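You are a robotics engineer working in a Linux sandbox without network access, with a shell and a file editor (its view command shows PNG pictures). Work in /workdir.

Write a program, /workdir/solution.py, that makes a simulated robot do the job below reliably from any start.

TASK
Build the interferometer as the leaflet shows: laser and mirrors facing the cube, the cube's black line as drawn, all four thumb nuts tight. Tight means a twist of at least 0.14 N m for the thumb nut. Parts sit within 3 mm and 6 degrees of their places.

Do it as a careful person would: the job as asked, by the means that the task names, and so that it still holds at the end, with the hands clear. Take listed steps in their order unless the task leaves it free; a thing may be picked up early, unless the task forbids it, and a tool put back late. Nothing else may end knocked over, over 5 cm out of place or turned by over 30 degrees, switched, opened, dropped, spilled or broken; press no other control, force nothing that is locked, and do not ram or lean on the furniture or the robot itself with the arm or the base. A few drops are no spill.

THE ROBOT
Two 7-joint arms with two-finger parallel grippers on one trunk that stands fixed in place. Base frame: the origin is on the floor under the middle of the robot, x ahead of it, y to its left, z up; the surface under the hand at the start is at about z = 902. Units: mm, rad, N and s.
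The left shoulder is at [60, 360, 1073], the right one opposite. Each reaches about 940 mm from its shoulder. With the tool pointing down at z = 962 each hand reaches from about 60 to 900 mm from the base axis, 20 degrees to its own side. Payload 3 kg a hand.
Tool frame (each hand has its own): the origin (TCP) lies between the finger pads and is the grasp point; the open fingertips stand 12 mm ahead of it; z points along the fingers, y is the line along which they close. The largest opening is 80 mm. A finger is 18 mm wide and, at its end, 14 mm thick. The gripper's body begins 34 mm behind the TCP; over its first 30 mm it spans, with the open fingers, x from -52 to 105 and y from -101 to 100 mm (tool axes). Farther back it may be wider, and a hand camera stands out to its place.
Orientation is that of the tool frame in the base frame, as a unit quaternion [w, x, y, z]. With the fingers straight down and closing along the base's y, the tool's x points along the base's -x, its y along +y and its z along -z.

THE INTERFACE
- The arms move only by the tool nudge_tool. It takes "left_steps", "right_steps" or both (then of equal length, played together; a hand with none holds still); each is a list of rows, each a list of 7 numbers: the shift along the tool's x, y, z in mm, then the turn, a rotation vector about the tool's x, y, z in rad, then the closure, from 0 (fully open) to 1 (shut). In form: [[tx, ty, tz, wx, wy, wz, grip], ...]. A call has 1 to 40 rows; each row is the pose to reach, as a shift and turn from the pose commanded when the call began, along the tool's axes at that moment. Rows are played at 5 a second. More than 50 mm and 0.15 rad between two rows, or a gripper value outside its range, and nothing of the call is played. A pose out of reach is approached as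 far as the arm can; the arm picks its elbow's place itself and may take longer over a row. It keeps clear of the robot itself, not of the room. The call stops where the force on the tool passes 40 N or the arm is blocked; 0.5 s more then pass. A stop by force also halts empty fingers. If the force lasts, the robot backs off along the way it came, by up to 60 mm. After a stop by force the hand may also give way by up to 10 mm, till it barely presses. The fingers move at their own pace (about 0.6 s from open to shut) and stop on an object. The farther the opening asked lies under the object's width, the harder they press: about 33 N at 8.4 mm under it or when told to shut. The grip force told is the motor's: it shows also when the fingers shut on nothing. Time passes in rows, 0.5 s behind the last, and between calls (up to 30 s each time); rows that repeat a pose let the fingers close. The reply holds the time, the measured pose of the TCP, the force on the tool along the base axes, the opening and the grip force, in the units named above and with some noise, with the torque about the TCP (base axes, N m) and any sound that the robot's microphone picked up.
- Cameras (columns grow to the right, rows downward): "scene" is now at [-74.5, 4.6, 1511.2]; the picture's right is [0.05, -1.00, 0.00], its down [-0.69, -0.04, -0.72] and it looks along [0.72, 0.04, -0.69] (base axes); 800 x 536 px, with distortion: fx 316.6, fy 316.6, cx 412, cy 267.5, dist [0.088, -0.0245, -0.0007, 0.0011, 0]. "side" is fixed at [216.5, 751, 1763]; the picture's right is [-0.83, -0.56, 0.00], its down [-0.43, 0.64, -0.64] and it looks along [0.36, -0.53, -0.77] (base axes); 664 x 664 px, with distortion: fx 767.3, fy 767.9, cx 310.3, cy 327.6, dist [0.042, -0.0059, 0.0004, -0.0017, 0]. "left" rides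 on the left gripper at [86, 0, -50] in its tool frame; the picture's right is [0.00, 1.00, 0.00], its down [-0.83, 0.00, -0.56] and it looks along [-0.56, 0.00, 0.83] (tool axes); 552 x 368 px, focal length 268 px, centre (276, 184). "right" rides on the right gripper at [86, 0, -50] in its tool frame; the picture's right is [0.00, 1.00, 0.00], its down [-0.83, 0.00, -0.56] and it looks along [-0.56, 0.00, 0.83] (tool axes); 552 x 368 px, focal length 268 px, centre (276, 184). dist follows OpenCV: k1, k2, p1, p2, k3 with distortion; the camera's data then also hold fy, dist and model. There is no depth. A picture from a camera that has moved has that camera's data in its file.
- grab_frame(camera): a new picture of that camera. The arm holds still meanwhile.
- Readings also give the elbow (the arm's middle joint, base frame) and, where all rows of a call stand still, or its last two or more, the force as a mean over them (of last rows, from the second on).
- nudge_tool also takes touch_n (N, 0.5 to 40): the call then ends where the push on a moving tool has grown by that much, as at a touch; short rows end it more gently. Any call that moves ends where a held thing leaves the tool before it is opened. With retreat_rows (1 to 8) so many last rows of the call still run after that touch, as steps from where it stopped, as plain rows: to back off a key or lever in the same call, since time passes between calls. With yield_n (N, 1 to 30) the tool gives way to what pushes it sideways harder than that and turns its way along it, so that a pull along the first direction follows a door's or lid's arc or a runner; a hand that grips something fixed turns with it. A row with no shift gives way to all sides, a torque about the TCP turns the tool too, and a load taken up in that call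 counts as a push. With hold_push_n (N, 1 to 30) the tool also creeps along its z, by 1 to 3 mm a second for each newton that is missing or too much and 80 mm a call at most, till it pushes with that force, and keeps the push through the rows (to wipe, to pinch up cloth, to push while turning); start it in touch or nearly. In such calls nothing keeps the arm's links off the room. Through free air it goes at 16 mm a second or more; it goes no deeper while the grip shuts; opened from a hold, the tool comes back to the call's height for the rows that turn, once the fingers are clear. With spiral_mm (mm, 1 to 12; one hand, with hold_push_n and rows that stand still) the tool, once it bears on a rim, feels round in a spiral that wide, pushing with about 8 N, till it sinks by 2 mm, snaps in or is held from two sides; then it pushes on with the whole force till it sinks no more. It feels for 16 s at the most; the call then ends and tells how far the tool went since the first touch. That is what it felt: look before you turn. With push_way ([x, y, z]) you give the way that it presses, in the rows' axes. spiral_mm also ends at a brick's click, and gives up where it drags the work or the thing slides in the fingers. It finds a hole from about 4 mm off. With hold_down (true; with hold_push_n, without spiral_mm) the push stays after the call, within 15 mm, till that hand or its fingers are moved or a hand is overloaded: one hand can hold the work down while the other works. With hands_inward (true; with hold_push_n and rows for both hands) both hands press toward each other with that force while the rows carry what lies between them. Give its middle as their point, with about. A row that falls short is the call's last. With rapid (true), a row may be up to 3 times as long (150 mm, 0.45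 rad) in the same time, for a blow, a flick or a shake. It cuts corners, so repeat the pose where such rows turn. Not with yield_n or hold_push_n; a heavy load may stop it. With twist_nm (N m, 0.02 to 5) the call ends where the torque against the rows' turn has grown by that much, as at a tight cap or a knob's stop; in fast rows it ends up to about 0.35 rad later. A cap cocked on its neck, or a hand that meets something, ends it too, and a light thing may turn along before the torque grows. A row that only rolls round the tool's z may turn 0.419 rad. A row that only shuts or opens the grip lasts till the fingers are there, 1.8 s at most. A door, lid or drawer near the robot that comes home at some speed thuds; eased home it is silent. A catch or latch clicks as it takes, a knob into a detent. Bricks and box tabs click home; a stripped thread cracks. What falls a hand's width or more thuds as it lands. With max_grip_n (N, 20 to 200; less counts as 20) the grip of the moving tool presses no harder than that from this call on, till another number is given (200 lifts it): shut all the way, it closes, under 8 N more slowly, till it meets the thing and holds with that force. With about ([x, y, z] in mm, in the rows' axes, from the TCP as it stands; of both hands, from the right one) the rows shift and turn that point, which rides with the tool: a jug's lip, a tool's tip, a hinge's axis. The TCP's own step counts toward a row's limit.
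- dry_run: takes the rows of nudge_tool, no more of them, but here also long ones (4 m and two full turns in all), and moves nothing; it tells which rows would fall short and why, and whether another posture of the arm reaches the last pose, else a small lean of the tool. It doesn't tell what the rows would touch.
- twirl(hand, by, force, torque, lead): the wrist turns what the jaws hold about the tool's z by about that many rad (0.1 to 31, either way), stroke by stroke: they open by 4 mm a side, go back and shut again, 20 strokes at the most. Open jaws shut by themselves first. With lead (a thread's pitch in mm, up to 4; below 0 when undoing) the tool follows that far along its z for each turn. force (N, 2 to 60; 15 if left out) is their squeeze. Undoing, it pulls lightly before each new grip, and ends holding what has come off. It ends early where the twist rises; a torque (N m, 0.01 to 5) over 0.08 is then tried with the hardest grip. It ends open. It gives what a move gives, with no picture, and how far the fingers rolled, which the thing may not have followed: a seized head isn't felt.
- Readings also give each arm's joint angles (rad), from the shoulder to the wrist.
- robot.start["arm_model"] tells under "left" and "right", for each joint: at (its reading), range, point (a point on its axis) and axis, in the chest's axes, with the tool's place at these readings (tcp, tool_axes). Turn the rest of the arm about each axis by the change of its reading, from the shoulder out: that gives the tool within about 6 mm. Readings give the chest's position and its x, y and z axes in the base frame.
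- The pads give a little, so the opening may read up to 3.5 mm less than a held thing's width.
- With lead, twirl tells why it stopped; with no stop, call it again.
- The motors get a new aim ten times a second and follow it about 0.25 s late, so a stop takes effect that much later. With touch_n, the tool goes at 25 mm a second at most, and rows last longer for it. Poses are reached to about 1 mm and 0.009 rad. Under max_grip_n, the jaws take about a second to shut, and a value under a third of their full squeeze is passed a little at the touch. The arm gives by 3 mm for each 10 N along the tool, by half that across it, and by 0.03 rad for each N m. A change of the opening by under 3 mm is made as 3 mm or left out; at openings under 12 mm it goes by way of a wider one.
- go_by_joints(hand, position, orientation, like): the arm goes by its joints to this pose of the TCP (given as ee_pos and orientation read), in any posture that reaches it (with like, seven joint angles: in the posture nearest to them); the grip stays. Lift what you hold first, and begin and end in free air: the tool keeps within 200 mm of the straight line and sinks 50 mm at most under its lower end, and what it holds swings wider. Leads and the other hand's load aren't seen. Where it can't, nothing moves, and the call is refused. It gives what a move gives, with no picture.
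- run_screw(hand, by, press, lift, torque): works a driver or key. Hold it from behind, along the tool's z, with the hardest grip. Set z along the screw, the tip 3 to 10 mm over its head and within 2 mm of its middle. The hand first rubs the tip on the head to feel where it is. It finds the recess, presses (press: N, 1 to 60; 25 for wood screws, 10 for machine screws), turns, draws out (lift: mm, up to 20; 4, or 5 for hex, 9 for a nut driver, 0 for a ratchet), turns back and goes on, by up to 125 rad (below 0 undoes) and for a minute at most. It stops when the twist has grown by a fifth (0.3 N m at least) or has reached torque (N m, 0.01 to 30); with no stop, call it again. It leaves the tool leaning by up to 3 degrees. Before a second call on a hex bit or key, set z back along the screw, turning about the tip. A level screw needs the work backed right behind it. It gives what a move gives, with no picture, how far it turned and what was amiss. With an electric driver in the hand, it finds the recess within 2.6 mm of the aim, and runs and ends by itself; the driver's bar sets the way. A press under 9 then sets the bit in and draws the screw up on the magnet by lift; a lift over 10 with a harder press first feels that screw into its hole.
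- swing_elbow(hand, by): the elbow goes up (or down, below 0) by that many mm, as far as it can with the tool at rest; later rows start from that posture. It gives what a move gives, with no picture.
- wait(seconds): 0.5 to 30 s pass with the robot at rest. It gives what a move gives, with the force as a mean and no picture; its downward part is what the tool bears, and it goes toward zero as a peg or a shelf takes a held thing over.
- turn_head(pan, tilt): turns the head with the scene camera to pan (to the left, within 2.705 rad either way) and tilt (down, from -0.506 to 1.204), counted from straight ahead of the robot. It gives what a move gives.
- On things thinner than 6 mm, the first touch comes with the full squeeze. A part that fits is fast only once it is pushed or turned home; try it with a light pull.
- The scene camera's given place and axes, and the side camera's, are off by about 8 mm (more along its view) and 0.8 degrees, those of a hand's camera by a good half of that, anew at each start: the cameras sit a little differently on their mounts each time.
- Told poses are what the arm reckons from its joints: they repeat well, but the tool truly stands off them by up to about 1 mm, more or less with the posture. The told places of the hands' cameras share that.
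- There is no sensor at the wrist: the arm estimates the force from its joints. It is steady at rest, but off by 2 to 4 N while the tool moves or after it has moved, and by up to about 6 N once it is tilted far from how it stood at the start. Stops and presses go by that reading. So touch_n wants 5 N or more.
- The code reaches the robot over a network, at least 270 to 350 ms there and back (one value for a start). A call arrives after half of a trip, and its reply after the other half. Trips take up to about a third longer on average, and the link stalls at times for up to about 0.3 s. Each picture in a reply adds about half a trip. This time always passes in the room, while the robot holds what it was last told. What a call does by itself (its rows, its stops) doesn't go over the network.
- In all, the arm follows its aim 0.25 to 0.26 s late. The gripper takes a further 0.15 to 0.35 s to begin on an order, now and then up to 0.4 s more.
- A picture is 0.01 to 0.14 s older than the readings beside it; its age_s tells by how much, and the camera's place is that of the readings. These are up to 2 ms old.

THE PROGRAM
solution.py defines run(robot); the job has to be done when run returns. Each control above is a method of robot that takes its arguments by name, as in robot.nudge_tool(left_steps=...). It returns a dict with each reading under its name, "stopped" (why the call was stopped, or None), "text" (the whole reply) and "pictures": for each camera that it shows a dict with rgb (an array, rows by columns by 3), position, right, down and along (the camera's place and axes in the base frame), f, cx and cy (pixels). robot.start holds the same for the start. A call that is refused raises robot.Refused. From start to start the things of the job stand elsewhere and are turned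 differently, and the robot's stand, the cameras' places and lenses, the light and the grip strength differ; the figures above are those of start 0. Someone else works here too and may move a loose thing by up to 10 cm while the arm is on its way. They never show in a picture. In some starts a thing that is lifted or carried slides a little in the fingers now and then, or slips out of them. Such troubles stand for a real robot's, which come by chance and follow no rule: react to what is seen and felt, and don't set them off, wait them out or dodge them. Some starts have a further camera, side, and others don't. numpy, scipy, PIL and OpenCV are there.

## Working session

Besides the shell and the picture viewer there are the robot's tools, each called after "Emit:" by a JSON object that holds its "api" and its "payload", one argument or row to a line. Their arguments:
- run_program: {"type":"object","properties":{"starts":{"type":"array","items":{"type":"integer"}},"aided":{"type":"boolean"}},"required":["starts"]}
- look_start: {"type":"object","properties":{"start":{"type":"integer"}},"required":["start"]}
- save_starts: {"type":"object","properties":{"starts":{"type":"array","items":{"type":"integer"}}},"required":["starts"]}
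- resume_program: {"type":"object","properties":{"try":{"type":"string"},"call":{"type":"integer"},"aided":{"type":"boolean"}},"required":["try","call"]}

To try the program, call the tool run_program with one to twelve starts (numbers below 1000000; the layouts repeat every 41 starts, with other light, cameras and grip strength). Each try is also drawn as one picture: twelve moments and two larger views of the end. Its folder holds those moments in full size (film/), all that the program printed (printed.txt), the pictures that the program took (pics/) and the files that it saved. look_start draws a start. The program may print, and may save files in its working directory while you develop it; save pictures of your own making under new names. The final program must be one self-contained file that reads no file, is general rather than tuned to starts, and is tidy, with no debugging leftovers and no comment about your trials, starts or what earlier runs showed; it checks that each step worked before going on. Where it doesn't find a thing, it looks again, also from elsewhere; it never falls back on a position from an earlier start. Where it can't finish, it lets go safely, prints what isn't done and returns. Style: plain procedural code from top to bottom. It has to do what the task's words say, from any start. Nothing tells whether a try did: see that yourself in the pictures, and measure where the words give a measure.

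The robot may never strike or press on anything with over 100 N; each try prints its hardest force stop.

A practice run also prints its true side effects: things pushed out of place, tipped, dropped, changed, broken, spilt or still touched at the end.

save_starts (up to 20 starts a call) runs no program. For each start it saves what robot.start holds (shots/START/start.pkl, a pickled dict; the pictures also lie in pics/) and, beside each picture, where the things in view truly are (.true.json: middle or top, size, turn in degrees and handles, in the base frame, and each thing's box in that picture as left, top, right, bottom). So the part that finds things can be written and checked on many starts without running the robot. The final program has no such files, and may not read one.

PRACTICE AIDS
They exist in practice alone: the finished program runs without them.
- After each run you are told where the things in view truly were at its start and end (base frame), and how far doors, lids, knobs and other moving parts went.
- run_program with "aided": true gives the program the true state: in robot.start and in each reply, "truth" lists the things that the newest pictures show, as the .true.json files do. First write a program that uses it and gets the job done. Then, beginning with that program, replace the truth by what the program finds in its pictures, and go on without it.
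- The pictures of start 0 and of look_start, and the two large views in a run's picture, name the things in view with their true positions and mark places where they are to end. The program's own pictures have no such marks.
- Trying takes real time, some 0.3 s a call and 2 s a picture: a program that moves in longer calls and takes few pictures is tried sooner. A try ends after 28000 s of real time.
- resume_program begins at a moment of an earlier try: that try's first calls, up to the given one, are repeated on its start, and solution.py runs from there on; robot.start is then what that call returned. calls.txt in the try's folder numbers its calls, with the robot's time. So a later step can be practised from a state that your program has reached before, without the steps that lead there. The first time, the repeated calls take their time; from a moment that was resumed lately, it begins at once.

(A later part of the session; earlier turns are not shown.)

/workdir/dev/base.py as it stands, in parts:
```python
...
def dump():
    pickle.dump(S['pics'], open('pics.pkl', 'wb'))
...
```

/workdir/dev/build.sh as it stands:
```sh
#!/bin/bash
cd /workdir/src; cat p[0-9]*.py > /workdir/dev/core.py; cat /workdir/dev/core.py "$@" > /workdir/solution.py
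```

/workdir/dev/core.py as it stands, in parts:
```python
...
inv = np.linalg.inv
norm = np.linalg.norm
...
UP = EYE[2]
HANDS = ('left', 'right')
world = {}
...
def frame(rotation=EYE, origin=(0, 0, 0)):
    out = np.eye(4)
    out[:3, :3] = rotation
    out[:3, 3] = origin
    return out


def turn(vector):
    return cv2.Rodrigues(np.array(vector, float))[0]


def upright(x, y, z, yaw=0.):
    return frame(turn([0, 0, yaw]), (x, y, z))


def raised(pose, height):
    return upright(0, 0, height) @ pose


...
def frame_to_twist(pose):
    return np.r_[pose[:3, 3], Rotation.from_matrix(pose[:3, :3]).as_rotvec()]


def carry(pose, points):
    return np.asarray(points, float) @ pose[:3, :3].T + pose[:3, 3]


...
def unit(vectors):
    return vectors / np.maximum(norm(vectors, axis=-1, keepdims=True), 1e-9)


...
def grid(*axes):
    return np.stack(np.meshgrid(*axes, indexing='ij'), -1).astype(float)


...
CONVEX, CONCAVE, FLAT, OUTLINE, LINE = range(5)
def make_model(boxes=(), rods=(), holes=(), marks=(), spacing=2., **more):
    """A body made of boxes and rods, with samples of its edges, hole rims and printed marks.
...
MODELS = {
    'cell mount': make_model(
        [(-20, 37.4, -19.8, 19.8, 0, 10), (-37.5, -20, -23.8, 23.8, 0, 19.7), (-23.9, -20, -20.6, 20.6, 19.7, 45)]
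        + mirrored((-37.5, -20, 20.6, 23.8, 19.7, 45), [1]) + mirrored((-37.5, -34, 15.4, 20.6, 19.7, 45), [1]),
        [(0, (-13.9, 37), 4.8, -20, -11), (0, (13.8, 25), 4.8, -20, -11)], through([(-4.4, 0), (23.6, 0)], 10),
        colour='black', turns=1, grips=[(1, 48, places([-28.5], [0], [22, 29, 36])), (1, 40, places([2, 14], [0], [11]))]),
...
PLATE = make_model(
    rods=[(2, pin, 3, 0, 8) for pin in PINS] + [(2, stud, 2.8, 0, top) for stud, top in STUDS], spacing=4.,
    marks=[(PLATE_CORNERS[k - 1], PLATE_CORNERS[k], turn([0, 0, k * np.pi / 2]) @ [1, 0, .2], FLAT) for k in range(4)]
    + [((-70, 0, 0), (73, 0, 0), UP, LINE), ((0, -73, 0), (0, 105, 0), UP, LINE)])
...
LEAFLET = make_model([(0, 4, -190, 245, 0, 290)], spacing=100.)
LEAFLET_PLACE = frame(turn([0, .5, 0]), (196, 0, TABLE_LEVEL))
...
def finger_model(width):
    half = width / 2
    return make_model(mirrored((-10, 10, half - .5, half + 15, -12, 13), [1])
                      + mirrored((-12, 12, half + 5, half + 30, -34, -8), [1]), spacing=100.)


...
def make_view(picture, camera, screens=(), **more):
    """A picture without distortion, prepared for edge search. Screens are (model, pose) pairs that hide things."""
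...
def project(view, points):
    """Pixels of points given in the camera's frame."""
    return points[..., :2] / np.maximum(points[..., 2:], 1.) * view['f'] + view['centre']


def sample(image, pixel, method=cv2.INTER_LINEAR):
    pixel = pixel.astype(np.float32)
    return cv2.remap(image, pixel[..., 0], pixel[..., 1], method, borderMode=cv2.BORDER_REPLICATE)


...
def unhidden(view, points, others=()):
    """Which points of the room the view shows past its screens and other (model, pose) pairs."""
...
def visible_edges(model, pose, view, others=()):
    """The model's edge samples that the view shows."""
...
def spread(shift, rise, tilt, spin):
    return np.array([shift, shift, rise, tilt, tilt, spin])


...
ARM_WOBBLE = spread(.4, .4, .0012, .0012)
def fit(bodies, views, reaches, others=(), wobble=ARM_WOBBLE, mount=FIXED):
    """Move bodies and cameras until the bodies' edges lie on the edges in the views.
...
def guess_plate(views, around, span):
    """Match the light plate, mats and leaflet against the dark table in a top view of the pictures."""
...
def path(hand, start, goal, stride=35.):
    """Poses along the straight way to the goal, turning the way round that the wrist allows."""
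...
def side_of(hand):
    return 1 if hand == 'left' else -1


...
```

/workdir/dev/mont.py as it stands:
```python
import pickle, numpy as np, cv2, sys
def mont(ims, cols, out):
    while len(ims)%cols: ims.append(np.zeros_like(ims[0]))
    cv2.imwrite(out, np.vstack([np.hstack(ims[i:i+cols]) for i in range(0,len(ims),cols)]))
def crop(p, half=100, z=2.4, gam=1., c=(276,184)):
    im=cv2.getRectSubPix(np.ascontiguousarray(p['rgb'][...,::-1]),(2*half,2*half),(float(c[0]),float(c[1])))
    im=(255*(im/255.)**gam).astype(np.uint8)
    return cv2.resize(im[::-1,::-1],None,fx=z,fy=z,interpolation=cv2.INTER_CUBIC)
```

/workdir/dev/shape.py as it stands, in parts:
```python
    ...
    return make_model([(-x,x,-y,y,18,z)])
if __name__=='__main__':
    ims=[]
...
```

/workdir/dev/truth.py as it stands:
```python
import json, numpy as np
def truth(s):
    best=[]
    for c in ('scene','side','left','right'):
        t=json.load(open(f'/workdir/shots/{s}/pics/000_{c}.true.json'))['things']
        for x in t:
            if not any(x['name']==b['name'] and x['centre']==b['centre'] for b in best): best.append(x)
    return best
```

```bash
cd /workdir; cat > dev/t6.py <<'E'
import sys; sys.path.insert(0,'dev')
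from core import *
import pickle
from mont import mont
np.set_printoptions(precision=2,suppress=True,linewidth=170)
st=pickle.load(open('shots/0/start.pkl','rb'))
log,pics=pickle.load(open('runs/010_start0/log.pkl','rb'))
mont([p['rgb'][...,::-1] for p in pics],2,'v/a.png')
h='right'; world['arms']={h:(np.array([60,-360,1073.]),.785,2.86)}
a=st['arm_model'][h]
def fk(q):
    T=np.eye(4); pts=[]; ax=[]
    for k in range(7):
        p=np.array(a['point'][k]); pts.append(carry(T,p)+[0,0,1073]); ax.append(T[:3,:3]@a['axis'][k])
        R=turn(np.array(a['axis'][k])*(q[k]-a['at'][k])); T=T@frame(R,p-R@p)
    return np.array(pts),np.array(ax),raised(T@frame(Rotation.from_matrix(np.array(a['tool_axes']).T).as_matrix(),a['tcp']),1073)
def sw(q):
    P=fk(q)[0]; o=unit(P[5]-P[0]); side=unit(np.cross(UP,o))*side_of(h); up=unit(UP-o*o[2])
    return np.degrees(np.arctan2(-(P[3]-P[0])@side,(P[3]-P[0])@up))
def sim(q,poses):
    q=q.copy()
    for T in poses:
        for _ in range(3):
            P,A,X=fk(q); J=np.vstack([np.cross(A,X[:3,3]-P).T/1000,A.T]); e=np.r_[(T[:3,3]-X[:3,3])/1000,Rotation.from_matrix(T[:3,:3]@X[:3,:3].T).as_rotvec()]
            q+=np.linalg.pinv(J)@e
    return q
for (t0,q0,T0),(t1,q1,T1) in zip(log,log[1:]):
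    if t1=='mv':
        q=sim(q0,path(h,fk(q0)[2],fk(q1)[2],5.)); print(round(sw(q0)),'->',round(sw(q1)),'pinv',round(sw(q)),q1-q)
E
python dev/t6.py
```

```text
40 -> 39 pinv 39 [ 0.    0.01  0.    0.   -0.   -0.    0.  ]
39 -> 44 pinv 44 [-0.  0.  0.  0. -0. -0.  0.]
44 -> 32 pinv 31 [ 0.01 -0.01 -0.02 -0.    0.02  0.01 -0.01]
32 -> 56 pinv 55 [ 0.   -0.01 -0.01 -0.    0.01  0.   -0.  ]
56 -> 37 pinv 40 [ 0.    0.05  0.02  0.   -0.05 -0.03  0.03]
37 -> 38 pinv 39 [ 0.    0.01 -0.    0.   -0.01 -0.01  0.01]
38 -> 23 pinv 24 [ 0.01  0.01 -0.    0.   -0.01 -0.    0.01]
23 -> 21 pinv 22 [ 0.    0.    0.    0.   -0.01 -0.    0.  ]
21 -> 36 pinv 35 [ 0.   -0.01 -0.01 -0.    0.01  0.   -0.  ]
36 -> 24 pinv 24 [ 0. -0. -0. -0.  0.  0. -0.]
24 -> 48 pinv 47 [ 0.   -0.01 -0.01 -0.    0.01  0.   -0.  ]
48 -> 20 pinv 23 [-0.01  0.04  0.03  0.   -0.04 -0.01  0.03]
20 -> 26 pinv 27 [ 0.02  0.02 -0.03  0.   -0.04 -0.01  0.03]
26 -> 4 pinv 5 [ 0.02  0.   -0.02  0.   -0.   -0.    0.  ]
```

View /workdir/v/a.png

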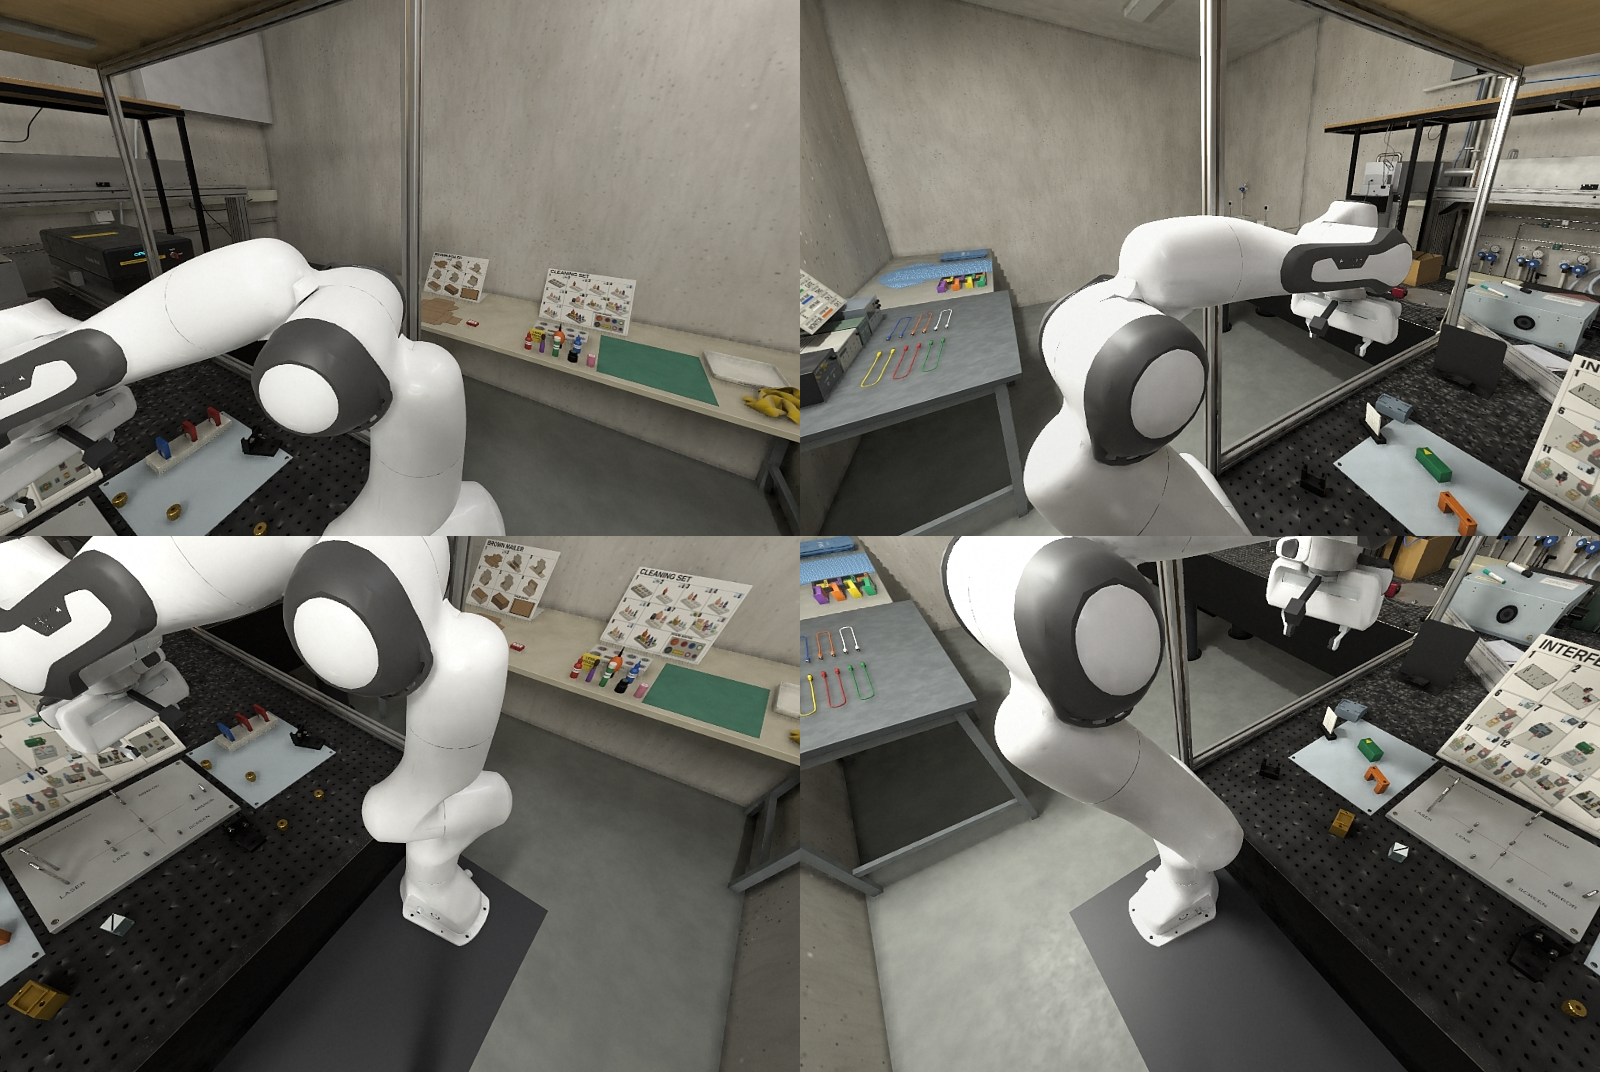

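```bash
cd /workdir; cat > src/p7.py <<'E'
# Finding the plate and the parts

def fit_plate(hand, views):
    """Fit the plate's place and the hand camera's seat together. Returns the share of plate edges that match."""
    result = fit([(PLATE, world['plate'], world['plate'], spread(20, 15, .004, .05))], views, (16, 12, 8, 5, 3, 2, 2),
                 wobble=ARM_WOBBLE / 2, mount=spread(7, 7, .008, .008))
    world['plate'] = result['poses'][0]
    world['mount'][hand] = world['mount'][hand] @ result['mount']
    for view in views:
        view['camera'] = view['tool'] @ world['mount'][hand]
    return result['support'][0]


E
dev/build.sh; cat > dev/data.py <<'E'
import sys; sys.path.insert(0,'/workdir/dev')
from core import *
import pickle, glob
from mont import mont
from truth import truth
np.set_printoptions(precision=2,suppress=True,linewidth=170)
def load(s,verbose=False):
    d=pickle.load(open(sorted(glob.glob(f'/workdir/runs/00[89]_start{s}/data.pkl'))[-1],'rb'))
    world.update(plate=d['guess'],mount=d['mount'],things=[],rack=None)
    V=[]
    for v in d['views']:
        V.append(make_view(dict(rgb=cv2.imdecode(v['png'],1),f=268.,cx=276,cy=184),v['tool']@world['mount'][v['hand']],[(finger_model(80),v['tool']),(LEAFLET,world['plate']@LEAFLET_PLACE)],hand=v['hand'],tool=v['tool'],tag=v['tag']))
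    for h in HANDS:
        m0=world['mount'][h]; cal=[v for v in V if v['hand']==h and v['tag']=='cal']
        if h=='left': world['plate']=guess_plate(cal,world['plate'],48)[1]
        sup=fit_plate(h,cal)
        if verbose: print(s,h,'support %.2f'%sup,frame_to_twist(world['plate'])*[1,1,1,1e3,1e3,1e3],frame_to_twist(inv(m0)@world['mount'][h])*[1,1,1,1e3,1e3,1e3])
    for v in V:
        v['camera']=v['tool']@world['mount'][v['hand']]; v['screens'][1]=(LEAFLET,world['plate']@LEAFLET_PLACE)
    return V,d
STARTS=[1,2,5,7,9,13,14,20,28]
if __name__=='__main__':
    acc=[]
    for s in STARTS:
        V,d=load(s,True)
        P=carry(world['plate'],grid(np.arange(550,-480,-1.),np.arange(720,-680,-1.),[-12])[:,:,0])
        tot=np.zeros(P.shape); best=np.full(P.shape[:2],1e9)
        for v in V:
            ok=unhidden(v,P.reshape(-1,3)).reshape(P.shape[:2]); dist=norm((P-v['camera'][:3,3])[...,:2],axis=2); ok&=dist<best
            tot[ok]=sample(v['rgb'],project(v,carry(inv(v['camera']),P)))[ok]; best[ok]=dist[ok]
        acc.append(tot.astype(np.uint8))
    im=(255*(np.median(acc,0)/255)**.6).astype(np.uint8)[...,::-1].copy()
    for y in range(-650,701,50): cv2.line(im,(720-y,0),(720-y,12),(0,255,255)); cv2.putText(im,str(y),(708-y,24),0,.35,(0,255,255))
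    for x in range(-450,551,50): cv2.line(im,(0,550-x),(12,550-x),(0,255,255)); cv2.putText(im,str(x),(14,554-x),0,.35,(0,255,255))
    cv2.imwrite('v/a.png',im)
E
time python dev/data.py
```

```text
1 left support 0.96 [634.55 -87.03 911.39   0.35   0.91  -4.42] [ 4.13 -2.23 -0.2  -8.18  2.3   2.1 ]
1 right support 0.97 [634.84 -86.66 912.59   1.88   0.98  -5.23] [  5.36  -2.22   8.82  -0.65 -10.84  10.68]
2 left support 0.94 [584.49 -37.23 913.33  -0.84   0.72  -2.08] [ 0.59  2.3  -4.    4.75  0.12  2.51]
2 right support 0.98 [583.93 -36.87 912.38  -2.3    1.42  -0.11] [-0.63 -0.83 -4.3  -2.43 -2.39 -4.12]
5 left support 0.94 [684.55 -36.94 911.68   1.36   0.06  -3.7 ] [ 1.25  0.93  1.08  9.64 -3.11  3.94]
5 right support 0.97 [684.31 -37.6  911.34  -0.89   1.31  -4.54] [-2.16 -0.98  2.29 11.51 -3.17  0.84]
7 left support 0.94 [684.61  12.67 913.14   1.04   0.41   1.07] [ 6.27  0.78 -0.81 -0.68  1.07  0.42]
7 right support 0.95 [684.92  12.98 912.38  -1.58  -0.92  -1.36] [-3.81 -1.99 -0.36  4.11  2.95  0.76]
9 left support 0.93 [585.65 -37.26 911.32   0.72  -1.7   -0.86] [ 2.09 -0.65  0.17  7.82  7.57 -3.54]
9 right support 0.92 [584.55 -36.62 912.26  -0.7   -3.41   1.77] [-8.29 -3.69 -3.33 -3.05 -8.81 -9.78]
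13 left support 0.94 [584.87  62.51 911.38  -1.49   1.76   5.73] [ -0.47   0.45   7.69  -4.07   2.61 -10.8 ]
13 right support 0.88 [584.53  62.93 913.95  -1.74  -2.83  -4.02] [-1.29 -4.05 -1.1   5.04 -2.39  6.01]
14 left support 0.90 [683.98 -86.52 912.49   1.95   0.54  -6.17] [ 2.04 -3.85 -0.84 -1.22  3.02 -0.77]
14 right support 0.86 [684.45 -86.71 911.48   1.09  -0.13   0.21] [-1.06 -1.17  3.2  -5.04 -1.42 -4.03]
20 left support 0.97 [635.22 -36.72 912.27   1.01  -0.56   1.1 ] [-4.11 -1.54 -6.74 -5.93 -3.82 -8.32]
20 right support 0.98 [634.27 -37.03 913.18   0.24   0.64  -3.48] [ 4.44  2.74  1.94 -2.7   6.46  0.13]
28 left support 0.96 [684.7   13.12 913.17   1.68  -0.35  -0.83] [-0.61  0.04 -5.81 12.96  8.43 -1.9 ]
28 right support 0.96 [685.01  13.62 913.49   1.75  -1.92   0.47] [ 2.31 -3.3   9.94 -5.45 -1.56  2.29]
real	3m35.749s
user	4m9.829s
sys	0m13.681s
```

View /workdir/v/a.png

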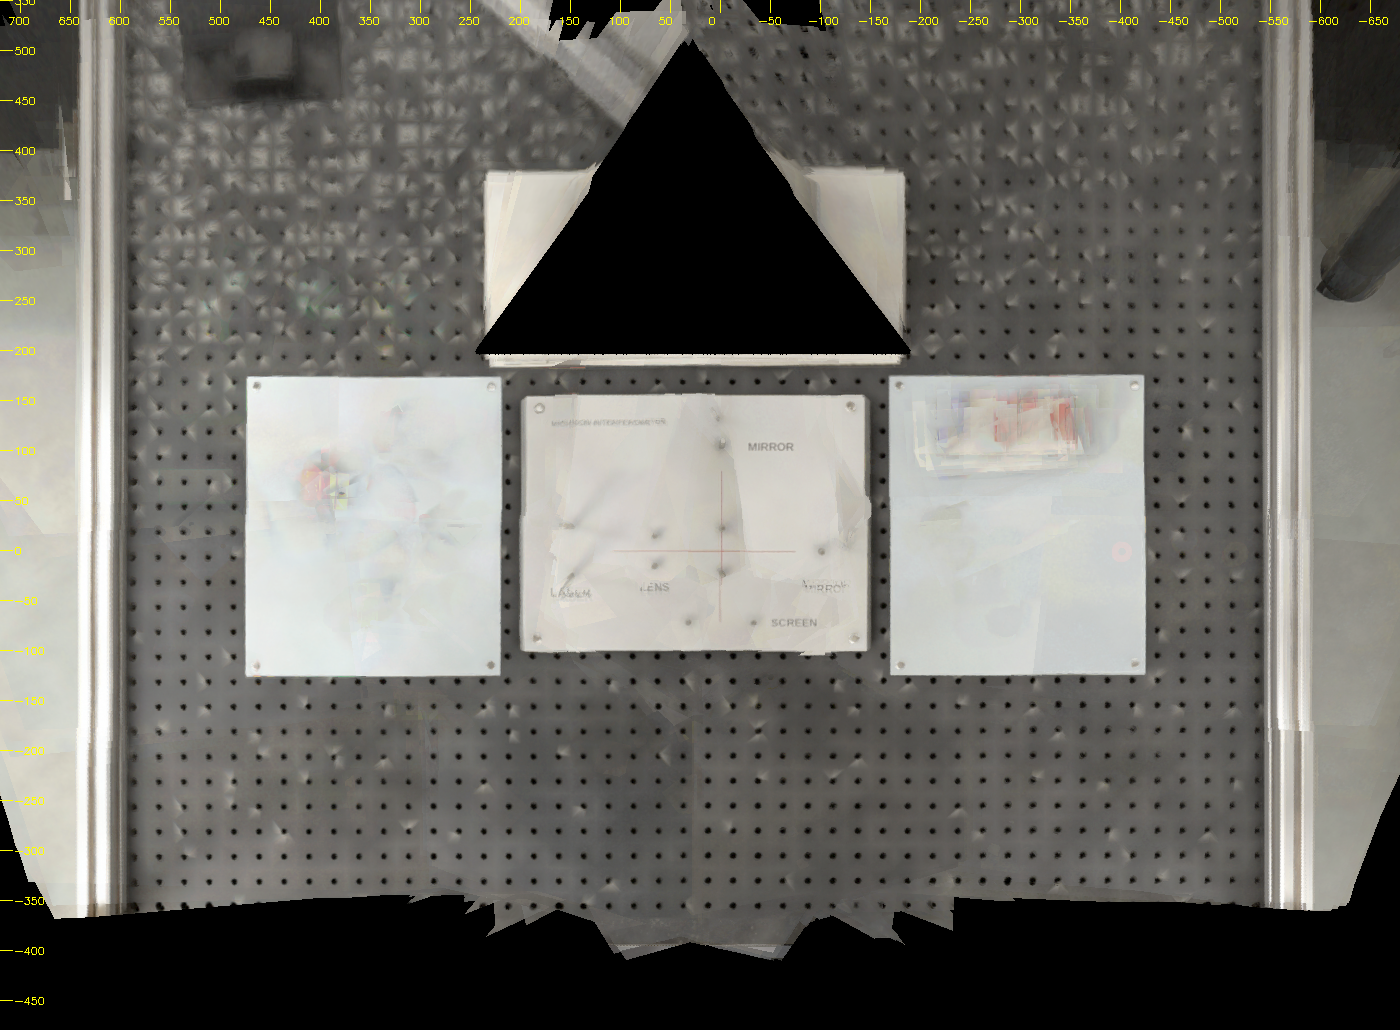

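```bash
cd /workdir; python - <<'E'
s=open('dev/data.py').read()
s=s[:s.index("if __name__")]+'''
def cached(s):
    import os
    f=f'/tmp/cache{s}.pkl'
    if not os.path.exists(f):
        V,d=load(s); pickle.dump((V,d['scene'],world['plate'],world['mount']),open(f,'wb'))
    V,sc,pl,m=pickle.load(open(f,'rb')); world.update(plate=pl,mount=m,things=[],rack=None)
    return V,sc
def true_things(s):
    out=[]
    for t in truth(s):
        X=upright(*t['centre'][:2],t['centre'][2]-MODELS[t['name']]['middle'][2],np.radians(t['yaw']))
        if t['name']=='laser head': X=X@upright(-4,0,0)
        out.append((t['name'],X,t['tilt']))
    return out
def overlay(v,items,z=1,gam=.6):
    im=cv2.resize((255*(v['rgb'][...,::-1]/255.)**gam).astype(np.uint8),None,fx=z,fy=z,interpolation=cv2.INTER_CUBIC)
    for m,X in items:
        rows=visible_edges(m,X,v)
        for q in (project(v,carry(inv(v['camera'])@X,rows[:,:3]))+.5)*z-.5: im[int(round(q[1])),int(round(q[0]))]=(0,255,0)
    return im
'''
open('dev/data.py','w').write(s)
E
cat > dev/t7.py <<'E'
from data import *
import time
L=make_model(marks=[((0,-185,0),(0,-185,290),(-1,0,0),FLAT),((0,235,0),(0,235,290),(-1,0,0),FLAT)],boxes=[(50,51,0,1,0,1)],spacing=4.)
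feat={}
for s in STARTS:
    t0=time.time(); V,sc=cached(s)
    W=[dict(v,screens=v['screens'][:1]) for v in V]
    X=world['plate']@frame(turn([0,.45,0]),(188,0,-12))
    r=fit([(L,X,X,np.array([10,5,.01,.001,.1,.001]))],W,(16,12,8,4,2))
    print(s,frame_to_twist(inv(world['plate'])@r['poses'][0]),r['support'],round(time.time()-t0))
    for v in V:
        for n,X,_ in true_things(s):
            m=MODELS[n]; P=carry(X,m['middle']+grid([-2,0,2],[-4,0,4],[-4,0,4]).reshape(-1,3)+[0,0,12*(n[-4:]=='cell' or n=='clamp bridge')])
            if unhidden(v,P).all(): feat.setdefault(n,[]).append(np.median(sample(v['rgb'],project(v,carry(inv(v['camera']),P))[None])[0],0))
        for n,p in (('plate',(60,70,0)),('mat',(-100,250,-10)),('mat',(-100,-200,-10)),('table',(-143,25,-12)),('table',(-190,450,-12))):
            P=carry(world['plate'],[p])
            if unhidden(v,P).all(): feat.setdefault(n,[]).append(sample(v['rgb'],project(v,carry(inv(v['camera']),P))[None])[0,0])
for n,f in feat.items():
    f=np.array(f,float)+4; l=np.log(f); q=np.c_[f.mean(1)-4,l[:,0]-l[:,1],l[:,1]-l[:,2]]
    print(n.ljust(15),len(f),'grey',np.percentile(q[:,0],[3,50,97]).round(),'r/g',np.percentile(q[:,1],[3,50,97]),'g/b',np.percentile(q[:,2],[3,50,97]))
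E
cd dev; python t7.py
```

```text
1 [182.37  -3.78  -9.28  -0.     0.53   0.  ] [0.7] 1
2 [181.61   2.08  -8.91  -0.     0.5   -0.  ] [0.49] 2
5 [185.76   1.07 -10.92   0.     0.53  -0.  ] [0.79] 2
7 [178.89   5.91  -7.6    0.     0.55   0.  ] [0.48] 2
9 [180.73  -0.12  -8.49  -0.     0.53  -0.  ] [0.78] 2
13 [182.15   1.91  -9.17   0.     0.54   0.  ] [0.77] 2
14 [179.67  -0.68  -7.98  -0.     0.53  -0.  ] [0.79] 2
20 [181.8    4.6   -9.01  -0.     0.47  -0.  ] [0.41] 2
28 [183.28   0.08  -9.72   0.     0.48   0.  ] [0.55] 2
lens cell       57 grey [ 46.  80. 116.] r/g [-0.55 -0.45 -0.24] g/b [-0.52 -0.47 -0.34]
thumb nut       191 grey [ 41.  84. 156.] r/g [0.18 0.25 0.31] g/b [0.61 0.79 1.04]
plate           120 grey [142. 172. 214.] r/g [-0.    0.03  0.06] g/b [0.03 0.06 0.12]
mat             160 grey [ 60. 183. 237.] r/g [-0.06 -0.02  0.01] g/b [-0.01  0.03  0.09]
table           93 grey [31. 54. 94.] r/g [0.   0.04 0.11] g/b [0.01 0.08 0.15]
prism table     50 grey [ 62. 113. 222.] r/g [0.01 0.24 0.34] g/b [0.44 0.9  1.12]
splitter cube   56 grey [ 68. 214. 254.] r/g [-0.19 -0.02  0.01] g/b [0.   0.03 0.14]
clamp bridge    55 grey [102. 126. 196.] r/g [0.22 0.55 0.61] g/b [0.32 0.8  0.94]
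cell mount      68 grey [ 6. 24. 99.] r/g [-0.03  0.05  0.17] g/b [0.   0.09 0.19]
mirror cell     101 grey [ 45.  73. 111.] r/g [0.5  0.98 1.14] g/b [0.06 0.15 0.24]
lens holder     53 grey [14. 28. 98.] r/g [-0.02  0.04  0.11] g/b [0.02 0.08 0.18]
laser riser     40 grey [ 84. 165. 230.] r/g [-0.1  -0.06 -0.02] g/b [-0.05 -0.01  0.06]
viewing screen  38 grey [ 87. 141. 245.] r/g [0.   0.04 0.08] g/b [0.04 0.13 0.2 ]
laser head      47 grey [ 45.  93. 159.] r/g [-0.82 -0.71 -0.12] g/b [0.28 0.43 0.63]
```

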